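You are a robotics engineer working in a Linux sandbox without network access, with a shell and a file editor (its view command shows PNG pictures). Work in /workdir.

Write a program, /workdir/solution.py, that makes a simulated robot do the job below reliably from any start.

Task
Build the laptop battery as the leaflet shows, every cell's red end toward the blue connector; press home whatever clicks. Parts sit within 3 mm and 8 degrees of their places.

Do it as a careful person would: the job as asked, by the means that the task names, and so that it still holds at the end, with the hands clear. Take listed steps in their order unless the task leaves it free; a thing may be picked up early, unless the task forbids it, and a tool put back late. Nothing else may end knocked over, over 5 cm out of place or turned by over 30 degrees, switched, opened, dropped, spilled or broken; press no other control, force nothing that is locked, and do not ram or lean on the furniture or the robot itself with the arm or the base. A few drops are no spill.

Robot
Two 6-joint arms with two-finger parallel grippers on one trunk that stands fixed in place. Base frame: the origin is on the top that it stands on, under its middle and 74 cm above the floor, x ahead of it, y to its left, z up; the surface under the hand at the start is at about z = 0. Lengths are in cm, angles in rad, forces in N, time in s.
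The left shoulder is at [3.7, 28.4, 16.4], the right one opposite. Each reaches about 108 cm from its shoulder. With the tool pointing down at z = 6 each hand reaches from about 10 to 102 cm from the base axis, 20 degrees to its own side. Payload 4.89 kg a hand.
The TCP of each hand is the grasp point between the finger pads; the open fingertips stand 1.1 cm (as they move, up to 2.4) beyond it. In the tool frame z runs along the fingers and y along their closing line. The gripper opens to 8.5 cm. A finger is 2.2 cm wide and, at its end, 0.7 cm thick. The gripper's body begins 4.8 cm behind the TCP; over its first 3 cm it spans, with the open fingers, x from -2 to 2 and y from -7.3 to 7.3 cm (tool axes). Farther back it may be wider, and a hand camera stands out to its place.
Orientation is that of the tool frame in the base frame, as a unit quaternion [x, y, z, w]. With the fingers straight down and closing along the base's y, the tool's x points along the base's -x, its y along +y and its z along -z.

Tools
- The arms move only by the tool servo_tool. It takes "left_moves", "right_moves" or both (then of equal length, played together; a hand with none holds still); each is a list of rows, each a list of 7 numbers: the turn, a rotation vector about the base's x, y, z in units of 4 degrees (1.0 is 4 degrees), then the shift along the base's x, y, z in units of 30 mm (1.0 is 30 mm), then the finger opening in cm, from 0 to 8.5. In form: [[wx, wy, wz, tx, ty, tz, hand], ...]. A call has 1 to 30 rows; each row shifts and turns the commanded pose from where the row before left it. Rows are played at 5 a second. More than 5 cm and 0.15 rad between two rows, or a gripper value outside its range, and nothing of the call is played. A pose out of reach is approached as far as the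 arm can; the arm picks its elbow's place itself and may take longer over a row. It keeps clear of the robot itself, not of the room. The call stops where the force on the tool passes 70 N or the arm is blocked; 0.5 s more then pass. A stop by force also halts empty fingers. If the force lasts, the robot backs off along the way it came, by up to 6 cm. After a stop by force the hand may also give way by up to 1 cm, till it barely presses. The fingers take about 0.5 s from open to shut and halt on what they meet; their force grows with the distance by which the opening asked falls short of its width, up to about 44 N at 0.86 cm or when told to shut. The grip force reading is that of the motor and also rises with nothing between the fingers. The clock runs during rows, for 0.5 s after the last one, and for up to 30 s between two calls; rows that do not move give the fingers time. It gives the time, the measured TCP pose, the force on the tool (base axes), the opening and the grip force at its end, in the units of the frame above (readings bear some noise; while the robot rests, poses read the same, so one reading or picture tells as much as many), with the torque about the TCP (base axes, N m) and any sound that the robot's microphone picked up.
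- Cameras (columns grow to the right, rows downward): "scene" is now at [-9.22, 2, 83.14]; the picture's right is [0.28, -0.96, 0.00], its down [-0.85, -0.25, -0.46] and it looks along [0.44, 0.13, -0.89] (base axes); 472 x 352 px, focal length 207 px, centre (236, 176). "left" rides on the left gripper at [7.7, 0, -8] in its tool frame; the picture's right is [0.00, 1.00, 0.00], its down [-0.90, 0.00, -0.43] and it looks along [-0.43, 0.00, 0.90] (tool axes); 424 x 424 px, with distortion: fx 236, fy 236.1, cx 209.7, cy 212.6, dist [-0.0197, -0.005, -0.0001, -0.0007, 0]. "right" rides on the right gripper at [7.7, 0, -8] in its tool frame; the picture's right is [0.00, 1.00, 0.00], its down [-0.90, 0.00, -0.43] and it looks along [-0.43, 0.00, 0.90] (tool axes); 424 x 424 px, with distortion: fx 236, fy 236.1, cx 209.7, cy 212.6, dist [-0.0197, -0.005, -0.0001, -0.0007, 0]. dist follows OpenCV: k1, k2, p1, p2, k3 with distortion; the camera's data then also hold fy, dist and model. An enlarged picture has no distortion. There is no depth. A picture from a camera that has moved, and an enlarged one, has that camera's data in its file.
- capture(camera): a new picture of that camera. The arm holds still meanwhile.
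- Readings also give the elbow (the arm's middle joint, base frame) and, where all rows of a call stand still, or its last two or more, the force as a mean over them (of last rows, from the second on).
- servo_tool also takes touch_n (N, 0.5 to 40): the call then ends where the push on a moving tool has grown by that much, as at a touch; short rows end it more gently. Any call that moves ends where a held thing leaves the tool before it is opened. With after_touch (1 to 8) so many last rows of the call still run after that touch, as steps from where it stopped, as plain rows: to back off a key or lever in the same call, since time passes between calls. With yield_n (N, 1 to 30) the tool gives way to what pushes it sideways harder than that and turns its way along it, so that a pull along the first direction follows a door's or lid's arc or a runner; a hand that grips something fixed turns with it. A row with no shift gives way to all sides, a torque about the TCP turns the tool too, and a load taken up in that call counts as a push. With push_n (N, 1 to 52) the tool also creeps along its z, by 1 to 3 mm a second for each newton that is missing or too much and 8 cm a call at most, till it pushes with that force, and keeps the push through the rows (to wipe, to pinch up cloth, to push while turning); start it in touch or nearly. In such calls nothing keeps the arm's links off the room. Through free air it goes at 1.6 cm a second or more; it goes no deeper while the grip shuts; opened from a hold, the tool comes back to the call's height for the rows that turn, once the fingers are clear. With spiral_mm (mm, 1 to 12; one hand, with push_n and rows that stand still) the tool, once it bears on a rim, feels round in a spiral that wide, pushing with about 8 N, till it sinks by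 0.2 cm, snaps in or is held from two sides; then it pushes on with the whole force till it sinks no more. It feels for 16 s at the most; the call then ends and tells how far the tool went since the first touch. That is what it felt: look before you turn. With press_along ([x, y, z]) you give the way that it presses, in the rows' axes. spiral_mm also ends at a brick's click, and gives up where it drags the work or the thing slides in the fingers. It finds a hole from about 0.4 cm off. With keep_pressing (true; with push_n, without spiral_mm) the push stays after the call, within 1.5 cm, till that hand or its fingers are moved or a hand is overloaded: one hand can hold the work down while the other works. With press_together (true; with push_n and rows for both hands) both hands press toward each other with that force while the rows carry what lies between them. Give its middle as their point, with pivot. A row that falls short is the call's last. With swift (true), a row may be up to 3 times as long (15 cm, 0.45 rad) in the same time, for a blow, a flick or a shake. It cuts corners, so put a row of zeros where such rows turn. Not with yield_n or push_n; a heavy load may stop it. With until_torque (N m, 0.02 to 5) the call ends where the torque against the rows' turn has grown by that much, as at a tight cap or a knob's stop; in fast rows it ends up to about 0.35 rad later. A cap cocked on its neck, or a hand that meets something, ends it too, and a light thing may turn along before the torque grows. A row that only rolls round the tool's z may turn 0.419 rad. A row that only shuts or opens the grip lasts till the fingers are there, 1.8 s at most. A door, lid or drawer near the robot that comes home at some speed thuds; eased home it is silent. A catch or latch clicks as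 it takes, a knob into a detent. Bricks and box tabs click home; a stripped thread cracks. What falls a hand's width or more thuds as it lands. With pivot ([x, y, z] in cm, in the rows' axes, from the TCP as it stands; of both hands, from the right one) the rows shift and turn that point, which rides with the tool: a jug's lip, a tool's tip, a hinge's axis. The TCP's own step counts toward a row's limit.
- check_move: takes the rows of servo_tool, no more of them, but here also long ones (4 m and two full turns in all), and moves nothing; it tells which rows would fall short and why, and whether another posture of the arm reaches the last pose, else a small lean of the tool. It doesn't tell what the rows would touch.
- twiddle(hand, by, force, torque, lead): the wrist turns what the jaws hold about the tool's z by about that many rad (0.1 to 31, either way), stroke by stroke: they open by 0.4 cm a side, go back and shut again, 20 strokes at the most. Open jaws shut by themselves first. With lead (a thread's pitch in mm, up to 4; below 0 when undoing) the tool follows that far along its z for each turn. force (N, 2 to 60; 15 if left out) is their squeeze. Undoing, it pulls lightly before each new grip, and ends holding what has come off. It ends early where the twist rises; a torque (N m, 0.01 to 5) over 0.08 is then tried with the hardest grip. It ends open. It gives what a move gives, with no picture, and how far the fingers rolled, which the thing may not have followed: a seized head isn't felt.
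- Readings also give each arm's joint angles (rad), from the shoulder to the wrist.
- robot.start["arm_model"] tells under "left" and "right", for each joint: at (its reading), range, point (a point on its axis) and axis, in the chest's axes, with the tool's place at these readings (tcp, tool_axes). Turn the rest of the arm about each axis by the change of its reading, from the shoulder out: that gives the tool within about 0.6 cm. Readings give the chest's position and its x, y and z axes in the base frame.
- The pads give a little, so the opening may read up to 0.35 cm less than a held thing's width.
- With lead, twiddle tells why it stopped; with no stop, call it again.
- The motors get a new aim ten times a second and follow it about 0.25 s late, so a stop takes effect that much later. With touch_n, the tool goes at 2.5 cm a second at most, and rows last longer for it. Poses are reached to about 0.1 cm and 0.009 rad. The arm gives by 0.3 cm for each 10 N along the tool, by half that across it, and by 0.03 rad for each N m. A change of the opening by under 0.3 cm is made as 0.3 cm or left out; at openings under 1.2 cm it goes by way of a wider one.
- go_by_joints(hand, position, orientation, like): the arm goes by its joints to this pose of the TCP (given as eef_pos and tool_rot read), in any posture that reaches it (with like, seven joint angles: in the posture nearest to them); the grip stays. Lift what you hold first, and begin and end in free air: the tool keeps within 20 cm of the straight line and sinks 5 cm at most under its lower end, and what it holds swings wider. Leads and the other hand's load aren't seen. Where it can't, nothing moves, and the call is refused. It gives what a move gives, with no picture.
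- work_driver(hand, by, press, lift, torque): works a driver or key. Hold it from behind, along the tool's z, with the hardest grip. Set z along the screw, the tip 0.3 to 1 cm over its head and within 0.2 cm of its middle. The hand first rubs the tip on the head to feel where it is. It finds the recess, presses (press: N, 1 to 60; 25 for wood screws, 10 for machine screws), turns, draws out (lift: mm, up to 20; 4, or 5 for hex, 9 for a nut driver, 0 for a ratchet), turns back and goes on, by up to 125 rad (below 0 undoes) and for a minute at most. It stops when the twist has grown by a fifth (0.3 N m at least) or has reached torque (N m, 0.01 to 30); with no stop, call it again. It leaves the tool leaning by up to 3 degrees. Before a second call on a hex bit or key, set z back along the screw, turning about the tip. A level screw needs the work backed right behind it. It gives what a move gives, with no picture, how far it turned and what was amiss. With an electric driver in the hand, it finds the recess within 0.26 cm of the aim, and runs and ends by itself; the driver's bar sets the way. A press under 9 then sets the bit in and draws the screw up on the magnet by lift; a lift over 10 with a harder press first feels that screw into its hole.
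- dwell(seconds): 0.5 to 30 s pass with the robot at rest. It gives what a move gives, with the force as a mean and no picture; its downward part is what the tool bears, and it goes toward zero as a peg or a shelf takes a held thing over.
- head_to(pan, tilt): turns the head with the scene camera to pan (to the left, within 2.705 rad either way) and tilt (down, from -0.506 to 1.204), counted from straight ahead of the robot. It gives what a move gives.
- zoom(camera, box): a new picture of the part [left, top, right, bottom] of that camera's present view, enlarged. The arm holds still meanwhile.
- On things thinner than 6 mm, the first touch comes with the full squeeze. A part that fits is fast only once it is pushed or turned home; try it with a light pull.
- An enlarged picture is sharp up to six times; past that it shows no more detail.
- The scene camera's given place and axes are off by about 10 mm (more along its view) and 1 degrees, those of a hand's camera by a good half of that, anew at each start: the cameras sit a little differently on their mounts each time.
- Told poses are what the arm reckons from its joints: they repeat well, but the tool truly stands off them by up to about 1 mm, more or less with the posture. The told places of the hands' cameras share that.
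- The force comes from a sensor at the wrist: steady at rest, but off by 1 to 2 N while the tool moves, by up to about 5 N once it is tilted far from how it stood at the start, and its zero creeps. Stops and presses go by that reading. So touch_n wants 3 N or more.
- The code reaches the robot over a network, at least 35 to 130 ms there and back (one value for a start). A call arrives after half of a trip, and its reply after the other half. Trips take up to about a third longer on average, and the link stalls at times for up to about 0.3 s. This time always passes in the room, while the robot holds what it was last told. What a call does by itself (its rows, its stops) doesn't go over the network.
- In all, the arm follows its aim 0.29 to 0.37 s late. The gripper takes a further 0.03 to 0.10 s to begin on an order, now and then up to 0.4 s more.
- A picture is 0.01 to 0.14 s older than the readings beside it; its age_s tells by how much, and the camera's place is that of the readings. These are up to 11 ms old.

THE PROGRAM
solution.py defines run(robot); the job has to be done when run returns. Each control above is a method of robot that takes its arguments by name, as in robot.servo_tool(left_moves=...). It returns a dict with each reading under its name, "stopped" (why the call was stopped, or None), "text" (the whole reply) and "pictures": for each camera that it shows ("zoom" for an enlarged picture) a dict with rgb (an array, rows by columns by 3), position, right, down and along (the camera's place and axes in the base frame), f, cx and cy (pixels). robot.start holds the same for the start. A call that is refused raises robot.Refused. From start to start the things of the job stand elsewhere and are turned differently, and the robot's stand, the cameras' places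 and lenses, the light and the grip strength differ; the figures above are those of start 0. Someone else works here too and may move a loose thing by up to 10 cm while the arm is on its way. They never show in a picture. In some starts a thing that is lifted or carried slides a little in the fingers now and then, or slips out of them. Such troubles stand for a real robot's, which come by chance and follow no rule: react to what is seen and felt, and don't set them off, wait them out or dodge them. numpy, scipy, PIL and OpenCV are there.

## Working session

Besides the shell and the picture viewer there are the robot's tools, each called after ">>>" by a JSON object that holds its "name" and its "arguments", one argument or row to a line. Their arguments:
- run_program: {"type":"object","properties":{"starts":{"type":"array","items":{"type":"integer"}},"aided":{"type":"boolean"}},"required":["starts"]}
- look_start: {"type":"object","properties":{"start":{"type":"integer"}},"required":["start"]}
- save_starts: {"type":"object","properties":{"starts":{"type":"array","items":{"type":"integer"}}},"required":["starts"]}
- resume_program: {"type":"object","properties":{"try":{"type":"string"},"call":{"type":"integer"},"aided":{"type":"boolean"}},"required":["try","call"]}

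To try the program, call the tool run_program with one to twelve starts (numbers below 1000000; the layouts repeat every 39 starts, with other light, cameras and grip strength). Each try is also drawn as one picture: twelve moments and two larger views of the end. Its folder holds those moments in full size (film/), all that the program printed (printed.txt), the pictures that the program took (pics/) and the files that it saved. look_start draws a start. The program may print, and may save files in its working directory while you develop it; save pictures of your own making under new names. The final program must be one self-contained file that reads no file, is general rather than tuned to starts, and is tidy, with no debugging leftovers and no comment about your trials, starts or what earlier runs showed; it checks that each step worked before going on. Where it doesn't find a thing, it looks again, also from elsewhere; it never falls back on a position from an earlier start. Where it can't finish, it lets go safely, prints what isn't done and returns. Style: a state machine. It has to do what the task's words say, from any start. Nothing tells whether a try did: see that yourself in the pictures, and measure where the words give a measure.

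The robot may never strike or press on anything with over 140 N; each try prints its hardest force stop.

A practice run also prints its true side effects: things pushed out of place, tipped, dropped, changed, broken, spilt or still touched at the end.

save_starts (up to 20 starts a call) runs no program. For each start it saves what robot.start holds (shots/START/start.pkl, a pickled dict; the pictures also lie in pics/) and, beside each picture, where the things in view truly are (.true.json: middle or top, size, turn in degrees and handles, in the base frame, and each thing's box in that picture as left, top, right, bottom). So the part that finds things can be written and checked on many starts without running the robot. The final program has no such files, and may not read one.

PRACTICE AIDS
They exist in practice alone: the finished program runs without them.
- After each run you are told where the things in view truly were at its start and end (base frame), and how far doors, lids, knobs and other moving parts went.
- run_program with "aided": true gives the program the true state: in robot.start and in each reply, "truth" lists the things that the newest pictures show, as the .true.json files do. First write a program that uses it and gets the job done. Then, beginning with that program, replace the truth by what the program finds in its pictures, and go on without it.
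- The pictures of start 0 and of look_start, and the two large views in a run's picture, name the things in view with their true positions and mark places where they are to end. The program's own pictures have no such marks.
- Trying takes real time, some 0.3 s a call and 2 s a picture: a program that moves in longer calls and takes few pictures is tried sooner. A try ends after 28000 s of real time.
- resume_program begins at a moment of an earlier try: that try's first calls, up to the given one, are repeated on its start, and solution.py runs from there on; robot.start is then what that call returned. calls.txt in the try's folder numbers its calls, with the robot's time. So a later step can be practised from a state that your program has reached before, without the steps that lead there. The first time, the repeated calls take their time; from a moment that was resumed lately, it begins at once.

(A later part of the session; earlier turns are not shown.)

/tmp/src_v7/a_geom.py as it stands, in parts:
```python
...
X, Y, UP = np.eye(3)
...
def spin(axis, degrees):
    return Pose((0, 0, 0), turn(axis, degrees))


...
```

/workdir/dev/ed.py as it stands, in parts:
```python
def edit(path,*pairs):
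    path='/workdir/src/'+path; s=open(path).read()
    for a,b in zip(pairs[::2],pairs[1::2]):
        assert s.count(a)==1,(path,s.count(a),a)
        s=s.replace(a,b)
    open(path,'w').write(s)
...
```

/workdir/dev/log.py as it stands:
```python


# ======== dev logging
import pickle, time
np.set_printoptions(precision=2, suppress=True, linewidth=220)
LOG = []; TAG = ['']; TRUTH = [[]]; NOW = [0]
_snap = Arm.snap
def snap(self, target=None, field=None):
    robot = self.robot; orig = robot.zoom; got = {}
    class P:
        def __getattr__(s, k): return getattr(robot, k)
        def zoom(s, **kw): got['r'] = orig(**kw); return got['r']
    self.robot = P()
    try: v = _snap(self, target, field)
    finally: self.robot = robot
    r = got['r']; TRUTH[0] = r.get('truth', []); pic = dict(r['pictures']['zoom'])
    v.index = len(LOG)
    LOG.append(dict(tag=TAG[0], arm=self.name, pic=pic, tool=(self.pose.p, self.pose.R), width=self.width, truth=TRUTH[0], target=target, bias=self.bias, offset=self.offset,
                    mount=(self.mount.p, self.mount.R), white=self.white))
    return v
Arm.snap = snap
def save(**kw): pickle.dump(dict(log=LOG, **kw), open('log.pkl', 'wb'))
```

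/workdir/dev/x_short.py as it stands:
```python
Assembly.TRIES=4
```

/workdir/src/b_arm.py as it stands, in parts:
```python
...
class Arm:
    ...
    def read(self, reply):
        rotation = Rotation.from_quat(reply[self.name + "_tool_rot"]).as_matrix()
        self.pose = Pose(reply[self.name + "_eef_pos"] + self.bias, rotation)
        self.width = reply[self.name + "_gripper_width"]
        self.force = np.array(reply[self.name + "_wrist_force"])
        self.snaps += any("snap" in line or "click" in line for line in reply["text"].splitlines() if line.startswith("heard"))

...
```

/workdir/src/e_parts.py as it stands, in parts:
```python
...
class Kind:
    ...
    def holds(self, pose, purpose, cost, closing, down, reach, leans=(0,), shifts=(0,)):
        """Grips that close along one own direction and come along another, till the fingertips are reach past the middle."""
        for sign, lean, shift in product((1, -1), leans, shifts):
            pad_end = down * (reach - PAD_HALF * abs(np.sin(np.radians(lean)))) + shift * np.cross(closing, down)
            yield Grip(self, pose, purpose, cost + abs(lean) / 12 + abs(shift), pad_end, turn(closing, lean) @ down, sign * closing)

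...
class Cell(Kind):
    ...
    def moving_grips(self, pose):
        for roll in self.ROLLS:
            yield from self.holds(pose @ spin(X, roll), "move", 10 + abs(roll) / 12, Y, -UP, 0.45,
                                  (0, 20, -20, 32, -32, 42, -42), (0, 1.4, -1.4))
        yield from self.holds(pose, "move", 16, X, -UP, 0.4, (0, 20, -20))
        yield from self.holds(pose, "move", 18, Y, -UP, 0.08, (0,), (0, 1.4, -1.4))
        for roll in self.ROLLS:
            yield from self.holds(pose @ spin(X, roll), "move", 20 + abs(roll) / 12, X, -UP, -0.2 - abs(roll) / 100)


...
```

```bash
cd /workdir && grep -n "MAST\|def ways\|def roomy\|def centre_leaflet" src/*.py && python3 - <<'E'
exec(open('dev/ed.py').read())
edit('e_parts.py','''        yield from self.holds(pose, "move", 18, Y, -UP, 0.08, (0,), (0, 1.4, -1.4))
''','''        yield from self.holds(pose, "move", 18, Y, -UP, 0.08, (0,), (0, 1.4, -1.4))
        for roll in self.ROLLS:
            yield from self.holds(pose @ spin(X, roll), "move", 20 + abs(roll) / 12, X, -UP, -0.2 - abs(roll) / 100)
''')
E
timeout 300 python3 dev/sweep.py cell 29.8 3 20 "((42,47),(-16,26))"; ./build.sh dev/x_short.py
```

```text
src/b_arm.py:19:MAST = [Solid(Pose((0, 0, 4), turn(Y, 90)), (8, 11.2, 11.2), cylinder=True), Solid(Pose((-1, 0, 9)), (17, 5.6, 3)),
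src/b_arm.py:216:    def ways(self, goal, room):
src/d_shell.py:165:def centre_leaflet(views, leaflet):
src/f_bench.py:103:        return MAST + self.leaflet_solids() + self.clutter + brackets + holders + self.battery(without) + loose
src/f_bench.py:112:        return any(solid.distance(np.linspace(eye, point, 60)).min() < 0 for solid in (self.leaflet_solids()[0], *MAST[1:]))
src/g_task.py:231:    def roomy(self, grips, without):
[ 42.1 -15.9] -86 ['fit'] 0s 
[ 42.1 -15.9] 98 ['fit'] 0s 
[42.3 25.4] -94 ['fit'] 0s 
[42.2 22.3] 84 ['fit'] 0s 
[42.  23.8] -103 ['fit'] 0s 
[ 42.3 -14.6] -85 ['fit'] 0s 
[42.4 24.9] -98 ['fit'] 0s 
[ 44.8 -15.4] 91 ['move'] 1s 
[ 42.  -11.8] -106 ['fit'] 0s 
[42.3 23.6] -95 ['fit'] 0s 
[42.4 23.1] 94 ['fit'] 0s 
[44.8  1.8] 90 ['move'] 1s 
[42.7 21.7] -88 ['fit'] 0s 
[42.  25.4] -99 ['fit'] 0s 
[ 44.9 -11.7] -91 ['move'] 1s 
[ 42.4 -14. ] 80 ['fit'] 0s 
[ 42.3 -15.1] -80 ['fit'] 0s 
[ 45.  -10.3] 90 ['move'] 1s 
[ 42.2 -14.6] 92 ['fit'] 0s 
[44.9 15.8] 91 ['move'] 1s 
unused globals []
attrs never used []
lines 2506 longest 145
```

```bash
cd /workdir && ls && ls dev src && wc -l src/*.py solution.py && cat build.sh && ls runs | tail -20 && df -h . | tail -1
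```

```text
build.sh
dev
pics
runs
shots
solution.py
src
start0
dev:
base.py
base2.py
calib0.py
calib1.py
dims.py
e1.py
e10.py
e11.py
e2.py
e3.py
e4.py
e5.py
e6.py
e7.py
e8.py
e9.py
ed.py
fake.py
leaf.py
lint.py
log.py
meas.py
off.py
raw.py
recal.py
sheet.py
sweep.py
trace.py
v.py
x_diag.py
x_drag.py
x_drop.py
x_flat.py
x_goon.py
x_pcb.py
x_reach.py
x_settle.py
x_short.py
x_survey.py

src:
a_geom.py
b_arm.py
c_vision.py
d_shell.py
e_parts.py
f_bench.py
g_task.py
   137 src/a_geom.py
   327 src/b_arm.py
   207 src/c_vision.py
   175 src/d_shell.py
   631 src/e_parts.py
   170 src/f_bench.py
   859 src/g_task.py
  2702 solution.py
  5208 total
#!/bin/bash
cd /workdir
if [ "$1" = final ]; then cat src/*.py > solution.py; else
( cat src/*.py dev/log.py dev/trace.py; for f in "$@"; do cat $f; done ) > solution.py; fi
python3 -c "import ast;ast.parse(open('/workdir/solution.py').read())" && python3 dev/lint.py | grep -v "^attrs not"
030_start83
030_start84
030_start86
030_start89
030_start91
030_start92
030_start94
030_start97
031_start20
031_start21
031_start22
031_start23
031_start24
031_start25
031_start26
031_start27
032_start22
032_start26
033_start22
034_start22
/dev/vda        252G   12G   70G  15% /
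```

```bash
cd /workdir && cat src/a_geom.py src/b_arm.py
```

```text
"""Builds the laptop battery of the leaflet.  Lengths are in cm, forces in N, angles in degrees unless said."""
from functools import lru_cache
from itertools import chain, combinations, islice, product

import cv2
import numpy as np
from scipy.ndimage import gaussian_filter1d, map_coordinates
from scipy.optimize import least_squares
from scipy.spatial import ConvexHull
from scipy.spatial.transform import Rotation

# ---------------------------------------------------------------- geometry

X, Y, UP = np.eye(3)
DOWN = np.diag([-1.0, 1.0, -1.0])


def vec(*values):
    return np.array(values, float)


def unit(v):
    return v / np.linalg.norm(v)


def turn(axis, degrees):
    return Rotation.from_rotvec(unit(np.asarray(axis, float)) * np.radians(degrees)).as_matrix()


def rotvec(matrix):
    return Rotation.from_matrix(matrix).as_rotvec()


def angle_between(a, b):
    return np.degrees(np.arccos(np.clip(unit(a) @ unit(b), -1, 1)))


def bearing(v):
    return np.degrees(np.arctan2(v[1], v[0]))


def square_to(v, normal):
    """The unit vector nearest to v that is square to a unit normal."""
    return unit(v - (v @ normal) * normal)


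def wrap(degrees, period=360):
    return (degrees + period / 2) % period - period / 2


def axes(x, z):
    """Right-handed axes with z as given and x as near to the given one as can be."""
    z = unit(np.asarray(z, float))
    y = unit(np.cross(z, x))
    return np.column_stack([np.cross(y, z), y, z])


class Pose:
    """A place and three axes."""

    def __init__(self, p, R=np.eye(3)):
        self.p, self.R = np.array(p, float), np.array(R, float)

    def __call__(self, points):
        return np.asarray(points, float) @ self.R.T + self.p

    def __matmul__(self, other):
        return Pose(self(other.p), self.R @ other.R)

    def local(self, points):
        return (np.asarray(points, float) - self.p) @ self.R

    def inverse(self):
        return Pose(-self.p @ self.R, self.R.T)

    def shifted(self, by):
        return Pose(self.p + by, self.R)

    def raised(self, by):
        return self.shifted(UP * by)

    def turned(self, rotation, about):
        return Pose(about + rotation @ (self.p - about), rotation @ self.R)

    def degrees_from(self, other):
        return np.degrees(np.linalg.norm(rotvec(self.R @ other.R.T)))

    def cm_from(self, other):
        return np.linalg.norm(self.p - other.p)


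def flat_pose(p, yaw):
    return Pose(p, turn(UP, yaw))


def spin(axis, degrees):
    return Pose((0, 0, 0), turn(axis, degrees))


class Solid:
    """A box, or a cylinder along its own x, that the arms keep clear of."""

    def __init__(self, pose, size, cylinder=False):
        self.pose, self.half, self.cylinder = pose, np.asarray(size, float) / 2, cylinder

    def distance(self, points):
        q = np.abs(self.pose.local(np.atleast_2d(points)))
        if self.cylinder:
            q = np.column_stack([q[:, 0], np.hypot(q[:, 1], q[:, 2])]) - self.half[:2]
        else:
            q = q - self.half
        return np.linalg.norm(np.maximum(q, 0), axis=1) + np.minimum(q.max(axis=1), 0)

    def corners(self, margin=0.0):
        return self.pose(corners(2 * (self.half + margin)))


def corners(size, middle=(0, 0, 0)):
    return np.array(list(product((-0.5, 0.5), repeat=3))) * size + middle


def bevelled(size, bevel):
    return np.vstack([corners(size - 2 * bevel * (1 - axis)) for axis in np.eye(3)])


def ring(middle, radius, a, b, count=24):
    t = np.linspace(0, 2 * np.pi, count, endpoint=False)[:, None]
    return np.asarray(middle) + radius * (np.cos(t) * a + np.sin(t) * b)


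def skin(ranges, step):
    """Points all over the faces of the box that spans these ranges."""
    ticks = [np.linspace(lo, hi, int(np.ceil(abs(hi - lo) / step)) + 1) for lo, hi in ranges]
    grid = np.stack(np.meshgrid(*ticks, indexing="ij"), axis=-1)
    outside = np.ones(grid.shape[:3], bool)
    outside[1:-1, 1:-1, 1:-1] = False
    return grid[outside]


# ---------------------------------------------------------------- the arms

class Trouble(Exception):
    """A step did not work out; the state machine decides what comes next."""


CAMERA = Pose((7.7, 0, -8), turn(Y, -25.5) @ turn(UP, 90))
OPEN = 8.5
PAD_HALF = 1.1
UPPER_ARM, FOREARM, WRIST_LINK, WRIST_TO_TCP, WRIST_OFFSET = 42.5, 39.2, 10.0, 24.2, 13.35
FOLDED, ROLL_RANGE = 17.5, 169
TRAVEL_HEIGHT = 9.5
PALM = (((-2, 2), (-6.5, 6.5), (-7.8, -5.2)), ((-3.8, 3.8), (-4.3, 4.3), (-14, -7.8)),
        ((4, 9.6), (-2.6, 2.6), (-11.5, -7.3)), ((-5.6, -3.8), (-2.6, 2.6), (-12, -7.4)))
FINGER_BOXES = 8
# The head camera's mast between the arms: its foot, the block on that, and the pole.
MAST = [Solid(Pose((0, 0, 4), turn(Y, 90)), (8, 11.2, 11.2), cylinder=True), Solid(Pose((-1, 0, 9)), (17, 5.6, 3)),
        Solid(Pose((-7.6, 0, 40), turn(Y, 77.5)), (62, 4.8, 4.8), cylinder=True)]


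def fingertip(opening):
    """How far the fingertips stand beyond the TCP."""
    return np.sqrt(32.66 - (opening / 2 - 0.53) ** 2) - 3.32


def hand_boxes(opening):
    """The fingers and then the rest of the hand as boxes, each given by its ranges along the tool's axes."""
    tip, face = fingertip(opening), opening / 2
    finger = np.array([((-PAD_HALF, PAD_HALF), (face, face + 0.68), (tip - 3.7, tip)),
                       ((-0.75, 0.75), (face + 0.68, face + 1.35), (tip - 3.2, tip - 0.6)),
                       ((-1.4, 1.4), (face + 0.3, face + 2.2), (tip - 4.8, tip - 3.2)),
                       ((-1.7, 1.7), (face + 0.3, face + 3.2), (tip - 7, tip - 4.8))])
    return np.vstack([finger, finger * [[1], [-1], [1]], PALM])


def hand_solids(tool, opening):
    return [Solid(tool @ Pose(box.mean(axis=1)), np.ptp(box, axis=1)) for box in hand_boxes(opening)]


@lru_cache(maxsize=None)
def hand_points(opening):
    return np.vstack([skin(box, np.clip(np.ptp(box, axis=1).min() / 2, 0.35, 1.2)) for box in hand_boxes(opening)])


class Arm:
    """One arm with its gripper and its camera."""

    def __init__(self, robot, name):
        self.robot, self.name = robot, name
        self.side = 1 if name == "left" else -1
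        self.base = np.add(robot.start["chest position"], robot.start["arm_model"][name]["point"][0])
        self.lens = robot.start["pictures"][name]
        self.mount, self.white, self.calibrated = Pose((0, 0, 0)), None, False
        self.offset = np.zeros(3)   # from this arm's pictures to the frame that both arms share
        self.bias = np.zeros(3)     # from its pose readings to that frame
        self.felt = np.zeros(3)     # the share of that which only a touch has shown
        self.snaps = 0
        self.station = None         # the name of the place where it waits
        self.grip = None            # how it holds a part
        self.read(robot.start)
        self.aim, self.opening = self.pose, OPEN
        self.align(self.lens)

    @property
    def load(self):
        """Points of the held part, in the tool's frame."""
        return None if self.grip is None else self.grip.held(self.grip.kind.points)

    @property
    def part_pose(self):
        return self.pose @ self.grip.held

    # readings

    def read(self, reply):
        rotation = Rotation.from_quat(reply[self.name + "_tool_rot"]).as_matrix()
        self.pose = Pose(reply[self.name + "_eef_pos"] + self.bias, rotation)
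        self.width = reply[self.name + "_gripper_width"]
        self.force = np.array(reply[self.name + "_wrist_force"])
        self.snaps += any("snap" in line or "click" in line for line in reply["text"].splitlines() if line.startswith("heard"))

    def align(self, picture):
        """Brings the pose readings into line with the place that a picture tells for the camera."""
        self.correct(picture["position"] + self.offset + self.felt - self.pose(CAMERA.p))

    def trim(self, change):
        """Corrects the pose readings for good, by what a touch has shown."""
        self.felt = self.felt + change
        self.correct(change)

    def correct(self, change):
        self.bias, self.pose, self.aim = self.bias + change, self.pose.shifted(change), self.aim.shifted(change)

    # kinematics

    def wrist(self, p, z):
        """The wrist's middle, the way that the arm points, and the way from the forearm's end to the wrist."""
        middle = p - WRIST_TO_TCP * z
        out = (middle - self.base)[:2]
        pan = np.arctan2(out[1], out[0]) + self.side * np.arcsin(min(1, WRIST_OFFSET / np.linalg.norm(out)))
        ahead = vec(np.cos(pan), np.sin(pan), 0)
        return middle, ahead, unit(np.cross(z, np.cross(UP, ahead)))

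    def roll(self, pose):
        z, x = pose.R[:, 2], -pose.R[:, 0]
        link = self.wrist(pose.p, z)[2]
        return np.degrees(np.arctan2(np.cross(x, link) @ z, link @ x))

    def posed(self, p, z, roll):
        return Pose(p, axes(-turn(-z, roll) @ self.wrist(p, z)[2], z))

    def forearm_end(self, pose):
        """How far out from the shoulder, and how far up, the forearm ends."""
        middle, ahead, link = self.wrist(pose.p, pose.R[:, 2])
        joint = middle - WRIST_LINK * link - self.base
        return joint @ ahead, joint[2]

    def elbow_room(self, pose):
        """How much farther the wrist is from the shoulder than where the arm folds onto itself."""
        return np.hypot(*self.forearm_end(pose)) - FOLDED

    def links(self, pose):
        """Middles of balls of 5 cm radius that fill the wrist and the forearm; None if the pose is beyond reach."""
        z = pose.R[:, 2]
        middle, ahead, link = self.wrist(pose.p, z)
        joint, (out, up) = middle - WRIST_LINK * link, self.forearm_end(pose)
        span = np.hypot(out, up)
        if not 10 < span < UPPER_ARM + FOREARM - 0.7 or np.linalg.norm((middle - self.base)[:2]) < 20:
            return None
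        lift = np.arctan2(up, out) + np.arccos((span ** 2 + UPPER_ARM ** 2 - FOREARM ** 2) / (2 * span * UPPER_ARM))
        elbow = self.base + UPPER_ARM * (np.cos(lift) * ahead + np.sin(lift) * UP)
        spine = [pose.p - 16 * z, middle, middle - 4 * z, middle + 3 * link, joint - 4 * link, joint,
                 self.base + out * ahead + up * UP, elbow]
        return np.vstack([np.linspace(a, b, 4) for a, b in zip(spine, spine[1:])])

    def clearance(self, pose, opening, solids, load=None):
        """The least distance from the hand, its load and the arm to the solids; negative if the pose won't do."""
        balls = self.links(pose)
        if balls is None:
            return -9.0
        hand = hand_points(round(opening, 1))
        points = pose(hand if load is None else np.vstack([hand, load]))
        least = min(9.0, self.elbow_room(pose), (ROLL_RANGE - abs(self.roll(pose))) / 2)
        for solid in solids:
            least = min(least, solid.distance(balls).min() - 5)
            if solid.distance(pose.p)[0] < 20:
                least = min(least, solid.distance(points).min())
        return least

    def sweep(self, a, b, step=4.0, swing=7.5):
        """Poses from a to b, with the wrist rolling the way that its range allows."""
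        roll_a, roll_b = self.roll(a), self.roll(b)
        count = int(np.ceil(max(a.cm_from(b) / step, a.degrees_from(b) / swing, 1e-6)))
        plain = a.degrees_from(b) < 20 and abs(roll_b - roll_a) < 180
        rotation = rotvec(b.R @ a.R.T)
        while True:
            poses = []
            for t in np.arange(1, count + 1) / count:
                p = a.p + (b.p - a.p) * t
                if plain:
                    poses.append(Pose(p, Rotation.from_rotvec(rotation * t).as_matrix() @ a.R))
                else:
                    z = unit(a.R[:, 2] * (1 - t) + b.R[:, 2] * t)
                    poses.append(self.posed(p, z, roll_a + (roll_b - roll_a) * t))
            widest = max(p.degrees_from(q) for p, q in zip([a] + poses, poses))
            if widest <= swing + 0.3:
                return poses
            count = int(np.ceil(count * widest / swing))

    def trail(self, start, stops, **pace):
        return [p for a, b in zip([start] + stops, stops) for p in self.sweep(a, b, **pace)]

    def rows(self, poses, opening):
        return [[float(v) for v in (*np.degrees(rotvec(b.R @ a.R.T)) / 4, *(b.p - a.p) / 3, opening)]
                for a, b in zip([self.aim] + poses, poses)]

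    # planning

    def reaches(self, stops):
        """Asks the robot whether it can pass through these poses."""
        for step in (2.5, 4, 6, 9, 14, 22, 40):
            poses = self.trail(self.aim, stops, step=step, swing=3 * step)
            if len(poses) <= 30:
                break
        try:
            reply = self.robot.check_move(**{self.name + "_moves": self.rows(poses[:30], self.opening)})
        except self.robot.Refused:
            return False
        return "every row is in reach" in reply["text"]

    def route(self, goal, solids, opening=OPEN, then=(), ways=()):
        """Stops on a free way to goal, from where the arm can also go on through the poses of then; or None.

        The given ways are tried before the arm's own.
        """
        start, load = self.aim, self.load
        opening = opening if self.grip is None else self.grip.width
        margin = min(1.0, *(self.clearance(end, opening, solids, load) for end in (start, goal))) - 0.05
        if self.links(goal) is None:
            return None
        refusals = 0
        for stops in chain(ways, self.ways(goal, lambda pose: self.clearance(pose, opening, solids, load))):
            stops = [b for a, b in zip([start] + stops, stops) if a.cm_from(b) > 0.01 or a.degrees_from(b) > 0.1] or [goal]
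            poses = self.trail(start, stops, step=2.0, swing=10)
            room = (self.clearance(p, opening, solids, load) - self.berth(p, start, goal, margin) for p in poses)
            if all(r >= 0 for r in room):
                if self.reaches(stops + list(then)):
                    return stops
                refusals += 1
                if refusals > 1 + len(ways):
                    break
        return None

    def ways(self, goal, room):
        """Lists of stops that may lead to goal, the plainest first; room tells how free a pose is."""
        start = self.aim
        height = max(TRAVEL_HEIGHT, min(start.p[2], goal.p[2]))

        def lifted(*poses):
            return [pose.raised(max(0, height - pose.p[2])) for pose in poses]

        def abreast(*poses):
            return [pose.shifted(vec(np.clip(pose.p[0], 30, 36) - pose.p[0], 0, 3)) for pose in poses]

        risen, over = lifted(start, goal)
        middle = self.posed(vec(31, (start.p[1] + goal.p[1]) / 2, max(height, 18)), -UP, (self.roll(start) + self.roll(goal)) / 2)
        yield from ([goal], [risen, over, goal], [risen, middle, over, goal], [risen, *abreast(risen, over), over, goal],
                    [risen, middle, goal], [middle, goal])
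        for wide in (5, 9):
            leave, enter = (max((pose.shifted(vec(0, aside, 1)) for aside in (0, wide, -wide)), key=room) for pose in (start, goal))
            risen, over = lifted(leave, enter)
            yield [leave, risen, *abreast(risen, over), over, enter, goal]

    @staticmethod
    def berth(pose, start, goal, at_ends):
        """The room to leave round the arm: more in mid-way, where it is fast and cuts corners."""
        away = min(np.linalg.norm((pose.p - end.p)[:2]) for end in (start, goal))
        return min(1.4, at_ends + 0.2 * away)

    # moving

    def play(self, poses, **options):
        """Runs through the poses, one to a row; True if a touch ended it."""
        for first in range(0, len(poses), 30):
            batch = poses[first:first + 30]
            reply = self.robot.servo_tool(**{self.name + "_moves": self.rows(batch, self.opening)}, **options)
            self.read(reply)
            self.station = None
            stopped = reply["stopped"]
            self.aim = self.pose if stopped else batch[-1]
            if not stopped:
                continue
            if "as much as was asked" in stopped:
                return True
            if "left the tool" in stopped:
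                raise Trouble("the part slipped out of the fingers")
            raise Trouble("the %s arm was stopped: %s" % (self.name, stopped))
        return False

    def move(self, *stops, opening=None, step=4.0):
        """Goes through free air to the last stop and makes sure that it got there."""
        if opening is not None and self.grip is None:
            self.opening = opening
        goal = stops[-1]
        self.play(self.trail(self.aim, list(stops), step=step) + [goal])
        for attempt in range(5):
            if self.is_at(goal, 0.14, 0.7) or not self.is_at(goal, 4, 20) or np.linalg.norm(self.force) > 12:
                break
            if attempt % 2:
                self.aim = self.pose
            self.play(self.sweep(self.aim, goal, step=1.0) + [goal])
        if not self.is_at(goal, 0.3, 1.5):
            raise Trouble("the %s arm fell short" % self.name)

    def is_at(self, goal, cm, degrees):
        return self.pose.cm_from(goal) < cm and self.pose.degrees_from(goal) < degrees

    def settle(self):
        """Trims the last of the sideways error off the pose, for a close fit."""
        goal = self.aim
        for _ in range(4):
            error = (goal.p - self.pose.p) * (1, 1, 0)
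            if np.linalg.norm(error) < 0.045:
                return
            self.play([goal.shifted(0.7 * error)])
            self.aim = goal

    def feel(self, goal, force=4.0, step=0.12, fast_for=0.0):
        """Creeps straight to goal, the first stretch briskly; True if it met something on the way."""
        way = goal.p - self.aim.p
        fast_for = min(fast_for, np.linalg.norm(way) - 0.05)
        poses, start = [], self.aim
        if fast_for > 0:
            start = Pose(self.aim.p + unit(way) * fast_for, goal.R)
            poses = self.sweep(self.aim, start, step=0.45)
        return self.play(poses + self.sweep(start, goal, step=step) + [goal], touch_n=force)

    def push(self, most, lowest):
        """Presses straight down, ever harder, till a catch snaps, the force is reached or the TCP is as low as told."""
        snaps = self.snaps
        for _ in range(12):
            if self.snaps > snaps or self.force[2] > most - 2 or self.pose.p[2] < lowest:
                return
            self.play([self.aim.raised(-min(0.25, 0.03 * (most - self.force[2])))])

    def set_fingers(self, opening):
        self.opening = min(OPEN, opening)
        self.play([self.aim] * 2)

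    def has(self, grip):
        """Whether the fingers stand as far apart as they should in that grip."""
        return max(0.06, grip.narrowest - 0.38) < self.width < grip.width + 0.35

    def snap(self, target=None, field=None):
        """A picture, enlarged round target so that it spans field cm there."""
        box = [0.0, 0.0, 424.0, 424.0]
        if target is not None:
            x, y, depth = (self.pose @ CAMERA @ self.mount).local(target)
            f = self.lens["f"]
            half = np.clip(f * field / 2 / depth, 35.5, 211)
            middle = np.clip(vec(self.lens["cx"] + f * x / depth, self.lens["cy"] + f * y / depth), half, 424 - half)
            box = [float(v) for v in (*(middle - half), *(middle + half))]
        picture = self.robot.zoom(camera=self.name, box=box)["pictures"]["zoom"]
        self.align(picture)
        return View(picture, self)
```

```bash
cd /workdir && cat src/f_bench.py && sed -n 1,330p src/g_task.py
```

```text
# ---------------------------------------------------------------- what is known of the bench

class Bench:
    """The job board with all that stands on it and round it."""

    # The holders that stand on the job board, as (middle, size) in the shell's frame.
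    HOLDERS = ([((u, -6.5, 0.4), (1.5, 1.0, 0.8)) for u in (17.5, 21.3, 25.1, 28.9)]
               + [((u, -8.0, 0.4), (0.9, 1.7, 0.8)) for u in (-4, 4)]
               + [((u, 1.7, 0.4), (1.2, 2.5, 0.8)) for u in (18.0, 23.2, 28.4)])
    # Flat stretches of the board where a part can be put down, in the same frame.
    CLEARINGS = ([(u, v) for u in (21, 25, 17.5, 29) for v in (8, 10.5)] + [(u, v) for u in (-19, -24, -29) for v in (9, 11)]
                 + [(u, -10) for u in (11, -11, 0, 20)] + [(u, 9.5) for u in (0, 7, -7)])

    def __init__(self, shell):
        self.board = self.shell = shell
        self.sighted = False    # whether the shell has been measured since it was last touched
        self.places = leaflet_steps()
        self.parts, self.clutter, self.rejected = [], [], []
        self.misses = 0         # how often a part was not where it was expected
        self.leaflet = leaflet_pose(shell((2, 15.5, -1)), bearing(shell.R[:, 0]))
        self.leaflet_width = 64

    # where things are

    @property
    def top(self):
        return self.board.p[2]

    def over_board(self, p):
        return np.all(np.abs(self.board.local(p) - BOARD_MIDDLE)[:2] < BOARD_SIZE[:2] / 2)

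    def over_shell(self, p, margin=0.0):
        return np.all(np.abs(self.shell.local(p))[:2] < SHELL_SIZE[:2] / 2 + margin)

    def ground(self, p):
        return self.top - (0 if self.over_board(p) else BOARD_SIZE[2])

    def settle(self, view, point, height):
        """The spot along the line of sight to point that lies height over the shell, the board or the table."""
        on_shell, on_board, on_table = (view.at_height(view.project(point), self.top + rise + height) for rise in (1, 0, -BOARD_SIZE[2]))
        return on_shell if self.over_shell(on_shell) else on_board if self.over_board(on_board) else on_table

    def lay(self, kind, views, pose, support):
        """The pose made to rest flat on the board, the table or a holder, if the views bear that out as well."""
        flat = laid_flat(pose)
        if flat.degrees_from(pose) < (22 if kind is CLAMP else 13) and not self.over_shell(pose.p):
            for ground in (self.top, self.top - BOARD_SIZE[2], self.top + 0.8)[:3 if kind is CLAMP else 2]:
                rise = ground + kind.extent(lowest_axis(pose)) - pose.p[2]
                if abs(rise) < 0.35:
                    resting, backing = fit(LEVEL_CLAMP if kind is CLAMP else kind, flat.raised(rise), views, LEVEL, reach=0.3)
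                    if backing > support - (0.25 if kind is CIRCUIT else 0.15):
                        return resting, backing
        return pose, support

    def follow(self, board):
        """Takes all that is on the job board along with it, if a jolt has moved it."""
        if board is not None and (board.cm_from(self.board) > 0.4 or board.degrees_from(self.board) > 1):
            jolt = board @ self.board.inverse()
            for part in self.parts:
                part.pose = jolt @ part.pose if self.over_board(part.pose.p) else part.pose
            self.board = self.shell = board

    def seats(self, place):
        """The poses, alike to look at, in which a part fills the place."""
        return [self.shell @ place.seat @ spin(UP, twin) for twin in place.kind.twins]

    def place_of(self, part):
        """The open place that a part has got into, and its seat there; or (None, None)."""
        for place in self.places:
            if place.kind is part.kind and not place.filled:
                for seat in self.seats(place):
                    off = np.abs(seat.local(part.pose.p))
                    if np.all(off < (0.5, 0.35, part.kind.caught + 0.15)) and part.kind.turned_by(part.pose, seat) < 16:
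                        return place, seat
        return None, None

    # what the arms keep clear of

    def floor(self):
        return [Solid(self.board @ Pose((0, 0, -6)), (300, 300, 10)), Solid(self.board @ Pose(BOARD_MIDDLE), BOARD_SIZE)]

    def leaflet_solids(self):
        sheet = vec(self.leaflet_width, LEAFLET_SIZE[1], 3)
        stand = flat_pose(self.leaflet.p, bearing(self.leaflet.R[:, 0]))
        return [Solid(self.leaflet @ Pose((0, sheet[1] / 2, -1.5)), sheet),
                Solid(stand @ Pose((0, 10.5, 0)), (self.leaflet_width, 20, 1))]

    def fitted(self, kinds=LOOSE_KINDS, without=None):
        return [place.kind.solid(self.seats(place)[0]) for place in self.places
                if place.filled and place.kind in kinds and place is not without]

    def battery(self, without=None):
        return ([Solid(self.shell.raised(0.6), (*SHELL_SIZE[:2], 1.2))] + self.fitted(without=without)
                + [Solid(self.shell @ Pose((peg, MIDDLE_RIB, 1.2)), (0.6, 0.4, 2.5)) for peg in PEGS])

    def things(self, without=None):
        """All that stands on the floor, but for one part or one filled place."""
        brackets = [Solid(self.board @ Pose((u * 11.9, v * 2.6, 0.25)), (2.2, 2.2, 0.5)) for u, v in product((-1, 1), repeat=2)]
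        holders = [Solid(self.board @ Pose(middle), size) for middle, size in self.HOLDERS]
        loose = [part.kind.solid(part.pose) for part in self.parts if part is not without]
        return MAST + self.leaflet_solids() + self.clutter + brackets + holders + self.battery(without) + loose

    def bears(self, part, pose):
        """Whether there is something for the part to lie on at that pose."""
        body = pose(part.kind.points)
        return any(solid.distance(body).min() < 0.6 for solid in self.floor() + self.things(part))

    def hidden(self, eye, point):
        """Whether the leaflet or the mast stands between an eye and a point."""
        return any(solid.distance(np.linspace(eye, point, 60)).min() < 0 for solid in (self.leaflet_solids()[0], *MAST[1:]))

    # the loose parts

    def known(self, kind):
        return [part for part in self.parts if part.kind is kind]

    def wanted(self, kind):
        """How many parts of a kind are still to be found."""
        return sum(place.kind is kind and not place.filled for place in self.places) - len(self.known(kind))

    def neighbours(self, part):
        return [other for other in self.parts if other is not part and other.kind.solid(other.pose).distance(part.pose.p)[0] < 4]

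    def accounted_for(self, kind, pose, but=None):
        """Whether something seen at pose is a thing that is known already, other than the part given."""
        lookalikes = {FUSE: (PLATE, CONNECTOR), CLAMP: (COVER,)}.get(kind, ())
        others = [part for part in self.parts if part is not but]
        known = self.fitted((kind, *lookalikes)) + [part.kind.solid(part.pose) for part in others if part.kind in lookalikes]
        near = 1.4 if but is None else min(1.4, but.pose.cm_from(pose))
        return (any(solid.distance(pose.p)[0] < 0.3 for solid in known)
                or any(solid.distance(pose.p)[0] < -0.5 for solid in self.clutter)
                or any(part.kind is kind and part.pose.cm_from(pose) < near for part in others))

    def take_in(self, view, kinds=(COVER, *LOOSE_KINDS[:-1])):
        """Adds the loose parts and the cloth that a picture shows."""
        for _, area, outline in view.blobs(view.tint("orange") > 0.5, self.top + 1):
            middle, length, width, heading = rectangle(outline)
            if area > 25 and width > 3:
                self.clutter.append(Solid(flat_pose(middle, heading), (length + 1, width + 1, 9)))
        for kind in kinds:
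            if all(place.filled for place in self.places if place.kind is kind):
                continue
            for pose in kind.spot(view, self):
                plain = view.inside(view.project(pose.p), 8) and not self.hidden(view.camera.p, pose.p)
                rejected = any(part.kind is kind and part.pose.cm_from(pose) < 1 for part in self.rejected)
                likely = self.wanted(kind) > 0 or not self.over_shell(pose.p, 1)
                if plain and likely and not rejected and not self.accounted_for(kind, pose):
                    self.parts.append(Part(kind, pose))

    def update(self, part, pose):
        """Notes where a part has been recognised, and strikes off what was only another sighting of it."""
        part.pose, part.proven = pose, True
        self.parts = [other for other in self.parts if other is part or other.kind is not part.kind or other.pose.cm_from(pose) > 1]

    def note_neighbours(self, part, views):
        """Measures what lies round a part in close views of it."""
        self.take_in(views[0], (CELL, FUSE, CONNECTOR))
        for other in self.neighbours(part):
            if other.kind in (CELL, COVER, FUSE, CONNECTOR):
                kind = other.kind
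                pose, support = kind.recognise(other, views, self) if isinstance(kind, Block) else kind.measure(other.pose, views)
                other.pose = pose if support > 0.5 else other.pose

    def strike_off(self, part):
        self.parts.remove(part)
        self.misses += 1
        if not part.proven:
            self.rejected.append(part)


# ---------------------------------------------------------------- the job

HOVER = 3.5
LANE = 5.3


def viewpoint(target, distance, zenith, azimuth, off):
    """The hand whose camera sees target from that way, off degrees from the line of the fingers."""
    rotation = turn(UP, azimuth + 180) @ turn(Y, off - zenith) @ DOWN
    sight = rotation @ vec(-np.sin(np.radians(off)), 0, np.cos(np.radians(off)))
    return Pose(target - distance * sight - rotation @ CAMERA.p, rotation)


def backed_off(tool, distance):
    """The hand drawn back from a grip: upward, within the plane of the pads."""
    return tool.shifted(distance * square_to(UP, tool.R[:, 1]))


def shut_tips(point, across):
    """The hand that stands with its shut fingertips on a point, their breadth along across."""
    return Pose(point + UP * fingertip(0), axes(across, -UP))


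class Crew:
    """Both arms at the bench: how they get about, look at things and handle them."""

    def __init__(self, robot):
        self.arms = self.left, self.right = Arm(robot, "left"), Arm(robot, "right")
        self.bases = [Solid(Pose(arm.base * (1, 1, 0), turn(Y, 90)), (44, 16, 16), cylinder=True) for arm in self.arms]
        self.bench = None
        self.arm = self.part = self.place = None    # the arm at work, its part, and the place that is being filled

    def other(self, arm):
        return self.right if arm is self.left else self.left

    def things(self, arm, without=None):
        """What the arm has to keep clear of, the floor aside."""
        other = self.other(arm)
        hand = [] if other.station else hand_solids(other.pose, other.width)
        return self.bench.things(self.part if arm.grip else without) + hand

    def solids(self, arm):
        return self.bench.floor() + self.things(arm)

    # getting about

    def go(self, arm, goal, opening=OPEN):
        stops = arm.route(goal, self.solids(arm), opening)
        if stops is None:
            raise Trouble("no free way for the %s arm" % arm.name)
        arm.move(*stops, opening=opening)

    def post(self, arm, middle):
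        """Where a hand waits, with a view of its half of the bench."""
        return Pose((36, middle + (27 if arm is self.left else -35), 42), turn(Y, 8) @ DOWN)

    def to_post(self, arm):
        if arm.station != "post":
            self.go(arm, self.post(arm, self.bench.board.p[1]))
            arm.station = "post"

    def make_way(self, arm, target):
        """Puts the other arm where it leaves room for this one to work at target: at its post, or else overhead."""
        other = self.other(arm)
        wanted = "overhead" if other.side * (target[1] - self.bench.board.p[1]) > 14 else "post"
        if arm.station == "overhead":
            self.to_post(other)
            self.to_post(arm)
        if other.station == wanted or other.station and arm.grip:
            return
        if other.station == "overhead":
            self.to_post(arm)
        self.to_post(other)
        if wanted == "overhead":
            self.to_post(arm)
            self.go(other, other.posed(vec(25, 14 * other.side, 62), -UP, 0))
            other.station = "overhead"

    def low_route(self, arm, goal, by_lane=False, then=()):
        """A way for the held part that keeps low, and off the shell if asked, so that little comes of it if it slips."""
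        shell = self.bench.shell
        here, there = (shell.local(tool(arm.grip.held.p)) for tool in (arm.aim, goal))
        bends = []
        if by_lane and not self.bench.over_shell(arm.part_pose.p):
            lane = LANE if here[1] > 3 else -LANE
            bends = [(np.clip(here[0], -15.5, 15.5), lane), (there[0], lane)]
        ways = []
        for gap in (3.4, 4.2):
            height = max(there[2], gap + arm.grip.kind.extent((goal @ arm.grip.held).R[2]))
            over = [goal.shifted(shell.R @ (vec(u, v, height) - there)) for u, v in (*bends, there[:2])]
            ways.append([arm.aim.raised(max(0, height - here[2])), *over, goal])
        return arm.route(goal, self.solids(arm), then=then, ways=ways)

    # looking

    def look(self, arm, target, distance=19, zenith=6, azimuth=180, leeway=180, apart=()):
        """Brings the camera to where it sees target from about that way, and from another than the views of apart do."""
        options = [(abs(swing) / 45 + (far - 1) * 5 + abs(off - zenith) / 10 + abs(steeper) / 8,
                    viewpoint(target, distance * far, zenith + steeper, azimuth + swing, off))
                   for far, swing, steeper, off in product((1, 1.4, 2), range(-150, 181, 30), (0, 14, -12), (6, 22, 38))
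                   if abs(swing) <= leeway and zenith + steeper >= 0]
        solids, asked = self.solids(arm), 0
        for _, goal in sorted(options, key=lambda option: option[0]):
            eye = goal(CAMERA.p)
            alike = any(angle_between(eye - target, view.camera.p - target) < 22 for view in apart)
            if asked > 24 or alike or goal.p[0] < 12 or self.bench.hidden(eye, target):
                continue
            if arm.clearance(goal, OPEN, solids + self.bases, arm.load) > 1.2:
                asked += 1
                stops = arm.route(goal, solids)
                if stops:
                    arm.move(*stops, opening=OPEN)
                    return True
        return False

    def sight_shell(self, arm):
        """Measures from above its ends where the shell lies now; it can slide a little between its brackets."""
        bench = self.bench
        if bench.sighted:
            return
        self.make_way(arm, bench.shell.p)
        for distance in (19, 26):
            ends = sorted(bench.shell([(-10, 0, 1), (10, 0, 1)]), key=lambda end: np.linalg.norm(end - arm.aim.p))
            views = [self.view_of_rim(arm, end, distance) for end in ends]
            bench.follow(find_board(views, bench.board))
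            shell = measure_shell(views, bench.shell)
            if shell is not None:
                bench.shell = shell
                break
        else:
            print("The shell's rim doesn't show; the next place is left to be felt for.")
        bench.sighted = True

    def view_of_rim(self, arm, end, distance):
        bench = self.bench
        if not self.look(arm, end, distance, 3, bearing(-bench.board.R[:, 1]), 60):
            raise Trouble("no view of the shell")
        view = arm.snap(end, 12)
        loose = [part.kind.solid(arm.part_pose if arm.grip and part is self.part else part.pose) for part in bench.parts]
        view.hide(bench.fitted() + loose, 0.12)
        return view

    def look_closely(self):
        """Views of the part from above and from its sides; none if the arm can't get there."""
        arm, part, kind = self.arm, self.part, self.part.kind
        twist, views = (0, 15, -15, 8, -8)[(part.failures + self.bench.misses) % 5], []
        for zenith, azimuth, leeway in [(6, 180, 180)] + [(35, side + twist, kind.leeway) for side in kind.sides(part.pose)]:
            if not self.look(arm, part.pose.p, max(19, 0.85 * kind.field), zenith, azimuth, leeway, views):
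                return []
            views.append(arm.snap(part.pose.p, kind.field + (2 if part.proven else 4)))
        return views

    def find_mark(self, pose, views):
        """The pose of the fuse or the connector with its z out of the marked face, for which it looks at the ends."""
        arm, kind = self.arm, self.part.kind
        for sign in sorted((1, -1), key=lambda s: s * pose.R[0, 2]):
            if kind.orient(pose, views) is None and self.look(arm, pose.p, 19, 38, bearing(sign * pose.R[:, 2]), 30):
                views.append(arm.snap(pose.p, kind.field))
        return kind.named(pose, views)

    def find_top(self, pose):
        """The pose of a slab that lies flat with its z toward the top edge, for which it looks at both ends face on."""
        arm, kind, uprightness = self.arm, self.part.kind, 0
        for end in kind.ends(pose):
            tilt = angle_between(end.R[:, 2], UP)
            if self.look(arm, end.p, 15, tilt, *((bearing(end.R[:, 2]), 30) if tilt > 12 else (180, 180))):
                uprightness += kind.uprightness(end, arm.snap(end.p, 4))
        return pose if uprightness >= 0 else pose @ spin(X, 180)

    def right_way_up(self, pose, views):
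        """The part's pose with its z toward what is to be its top."""
        if isinstance(self.part.kind, Block):
            return self.find_mark(pose, views)
        if isinstance(self.part.kind, Slab) and abs(pose.R[2, 2]) < 0.6:
            return self.find_top(pose)
        return pose

    # taking hold and letting go

    def seat_for(self, grip):
        """Of the seat's poses that look alike, the one that suits the grip best, and what speaks against it; or None."""
        arm, bench, options = self.arm, self.bench, []
        for seat in bench.seats(self.place):
            tool = grip.tool_at(seat)
            if arm.clearance(tool.raised(0.3), grip.width + 1, bench.floor() + bench.leaflet_solids()) > 0.2:
                room = arm.clearance(tool, grip.width, bench.fitted((PLATE,)))
                options.append((seat, abs(arm.roll(tool)) / 240 + 4 * max(0, 0.45 - room)))
        return min(options, key=lambda option: option[1], default=None)

    def make_room(self, grip, floor, things):
        """Sets how wide the fingers open for a grip, and gives the room that they then have; 0 if they have none."""
        arm = self.arm
        for slack in grip.kind.slacks:
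            grip.opening = min(OPEN, grip.width + slack)
            grip.grounded = grip.flush and arm.clearance(grip.tool, grip.opening, floor + things) < 0.08
            tool = grip.tool.raised(0.3 * grip.grounded)
            if min(arm.clearance(tool, opening, floor) for opening in (grip.width, grip.opening)) < 0.05:
                continue
            room = min(arm.clearance(backed_off(tool, rise), grip.opening, things) for rise in (0, 1, HOVER))
            if room > 0.08:
                return min(room, 0.5) - (grip.kind.slacks[0] - slack) / 8
        return 0

    def any_room(self, grips):
        floor, things = self.bench.floor(), self.things(self.arm, self.part) + self.bases
        return any(grip.from_above and self.make_room(grip, floor, things) for grip in grips)

    def pushes(self):
        """Pushes that bring the part to where a grip has room, the shortest first: the hand's first pose, and its way."""
        arm, bench, pose, kind = self.arm, self.bench, self.part.pose, self.part.kind
        walls = self.things(arm, self.part) + self.bases + ([] if bench.over_board(pose.p) else bench.floor()[1:])
        body, heading = pose(kind.points), bearing(pose.R[:, np.argmax(kind.size)])
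        foot = vec(*pose.p[:2], body[:, 2].min() + 0.15)
        least = np.clip(min(wall.distance(body).min() for wall in walls), -0.1, 0.2) - 0.1
        for length, askew, side in product((2, 4, 5, 7, 11), (0, 6, -6, 12, -12, 22, -22), (0, 90, 180, 270)):
            axis, way = (turn(UP, heading + side + degrees) @ X for degrees in (0, askew))
            path, goal = np.linspace(0, length, 2 * length + 1)[:, None] * way, pose.shifted(length * way)
            swept = np.vstack(body + path[:, None])
            if bench.ground(goal.p + 2 * way) != bench.ground(pose.p) or any(wall.distance(swept).min() < least for wall in walls):
                continue
            behind = foot - axis * (kind.extent(axis @ pose.R) + 1.6)
            hands = (tips for aside in (0, 0.5, -0.5, 1, -1) for tips in sorted(
                (shut_tips(behind + aside * np.cross(UP, axis), turn(UP, degrees) @ axis) for degrees in (0, 90, 180, 270)),
                key=lambda tips: abs(arm.roll(tips))))
            tips = next((tips for tips in hands if all(arm.clearance(tips.shifted(shift), 0, walls) > 0.05 for shift in path[::2])), None)
            if tips and self.any_room(kind.grips(goal, self.place)):
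                yield tips, (length + 0.5) * way

    def roomy(self, grips, without):
        """Those of the grips that have room, the most natural first, each with what speaks against it."""
        arm = self.arm
        floor, things = self.bench.floor(), self.things(arm, without) + self.bases
        for cost, grip in sorted(((g.cost + abs(arm.roll(g.tool)) / 120, g) for g in grips if g.from_above), key=lambda option: option[0]):
            choice = self.seat_for(grip) if grip.purpose == "fit" and without is self.part else (None, 0)
            room = choice and self.make_room(grip, floor, things)
            if room:
                yield cost + choice[1] - 3 * room, grip

    def plan_grip(self, grips, without, passed_over=0):
        """The best of the grips that has room and is in reach, with the way to it; or None."""
        arm, options = self.arm, self.roomy(grips, without)
        best = sorted(islice(options, 17), key=lambda option: option[0])
        first = min(passed_over, len(best) // 2)
        for _, grip in chain(best[first:], best[:first], islice(options, passed_over % 3, None, 3)):
            hover = backed_off(grip.tool, HOVER)
            grip.stops = arm.route(hover, self.solids(arm), grip.opening, then=[grip.tool, grip.tool.raised(HOVER)])
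            if grip.stops:
                return grip
        return None

    def aim_again(self, grip):
        """Corrects the grip by a look from just above the part, which somebody may also have moved meanwhile."""
        arm, part, kind = self.arm, self.part, self.part.kind
        pose, support = fit(kind, part.pose, [arm.snap(part.pose.p, kind.field)], vec(0.15, 0.15, 0.01, 0.1, 0.1, 3), reach=0.35)
        if support < 0.3 or pose.cm_from(part.pose) > 0.3:
            if part.doubted is None or part.doubted.cm_from(part.pose) > 0.2:
                part.doubted = part.pose
                raise Trouble("the %s seems to have moved" % kind.name)
            return
        if kind.size[0] > 10:
            pose = pose.shifted(-part.pose.local(pose.p)[0] * pose.R[:, 0])
        grip.part_pose, part.pose = pose @ part.pose.inverse() @ grip.part_pose, pose

    def take(self, grip):
        """Comes down from over the part, shuts the fingers on it, and notes where it sits in them."""
        arm, kind = self.arm, grip.kind
        arm.move(backed_off(grip.tool, 2.2), step=1.0)
        if grip.grounded:
            touched = arm.feel(grip.tool.raised(-0.25), 4, fast_for=1.5)
        else:
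            touched = arm.feel(grip.tool, 5, step=0.25, fast_for=1.0)
        if touched and arm.pose.p[2] - grip.tool.p[2] > (0.4 if grip.grounded else 0.2):
            raise Trouble("the fingers met something on the way to the %s" % kind.name)
        middle = arm.pose.local(grip.part_pose.p) * (1, 0, 1)
        if touched and grip.grounded:
            middle[2] = fingertip(grip.width) - kind.boundary(grip.part_pose.R[2])
            arm.play([arm.aim.raised(-0.06)])
        arm.set_fingers(grip.width - 0.6 if grip.purpose == "pass" else 0)
        if not arm.has(grip):
            raise Trouble("the fingers missed the %s" % kind.name)
        grip.held = Pose(middle, grip.held.R)

    def check_hold(self):
        """Sees whether the part has slid down in the fingers."""
        arm, grip = self.arm, self.arm.grip
        if not arm.has(grip):
            raise Trouble("the %s is no longer in the fingers" % grip.kind.name)
        views = [arm.snap(arm.part_pose.p, max(grip.kind.field, 9))]
        _, as_taken = fit(grip.kind, arm.part_pose, views, vec(0.03, 0.02, 0.03, 0.3, 1, 0.3), arm.pose.R, 0.15)
        pose, support = fit(grip.kind, arm.part_pose, views, vec(0.03, 0.02, 0.4, 0.3, 3, 0.3), arm.pose.R, 0.5)
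        if support > max(0.4, as_taken + 0.12):
            grip.held = arm.pose.inverse() @ pose

    def let_go(self, arm, opening):
        arm.grip = None
        arm.set_fingers(opening)
        arm.move(backed_off(arm.aim, 1.0), step=0.35)
        arm.move(backed_off(arm.aim, HOVER), step=1.5)

    def put_down(self, arm, fall):
        """Lowers the held part, by fall at the most, onto what is under it and leaves it there."""
        arm.feel(arm.aim.raised(-fall), 4, fast_for=fall - 1.1)
        arm.move(arm.aim.raised(0.08))
        self.part.pose = arm.part_pose
        self.let_go(arm, arm.grip.opening)

    def clear_spots(self, grip):
        """Poses of the hand that put the held part down on a clear stretch of the board, the best first."""
        arm, bench, kind = self.arm, self.bench, grip.kind
        along = max(np.eye(3), key=lambda axis: (abs(axis @ grip.landing) < 0.75) * (axis @ kind.size))
        resting, floor, things = axes(along, -grip.landing).T, bench.floor(), self.things(arm) + self.bases
        options = []
        for (u, v), yaw in product(Bench.CLEARINGS, range(0, 360, 45)):
            pose = bench.board @ Pose((u, v, grip.landing_height), turn(UP, yaw) @ resting)
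            if arm.side * (pose.p[1] - bench.board.p[1]) > -14 and all(map(bench.over_board, pose(corners(kind.size + 1)))):
                tool, room = grip.tool_at(pose), min(solid.distance(pose(kind.points)).min() for solid in things)
                awkward = abs(arm.roll(tool)) / 90 + 2 * abs(np.sin(np.radians(yaw))) + 3 * (pose.cm_from(grip.part_pose) < 3)
                if room > 0.8:
                    options.append((pose.cm_from(arm.pose) / 25 + awkward - min(room, 4), tool))
        return [tool for _, tool in sorted(options, key=lambda option: option[0])
                if arm.clearance(tool, grip.opening, things) > 0.6 and arm.clearance(tool.raised(0.3), grip.width, floor) > 0.1]

    def workable(self, tool):
        """Whether the held part, put down from this pose, leaves room for a grip that gets on with it."""
        kind, pose = self.part.kind, laid_flat(tool @ self.arm.grip.held)
        return self.any_room(chain(kind.fitting_grips(pose, self.place), kind.righting_grips(pose)))

    def is_free(self, tool, stops):
```

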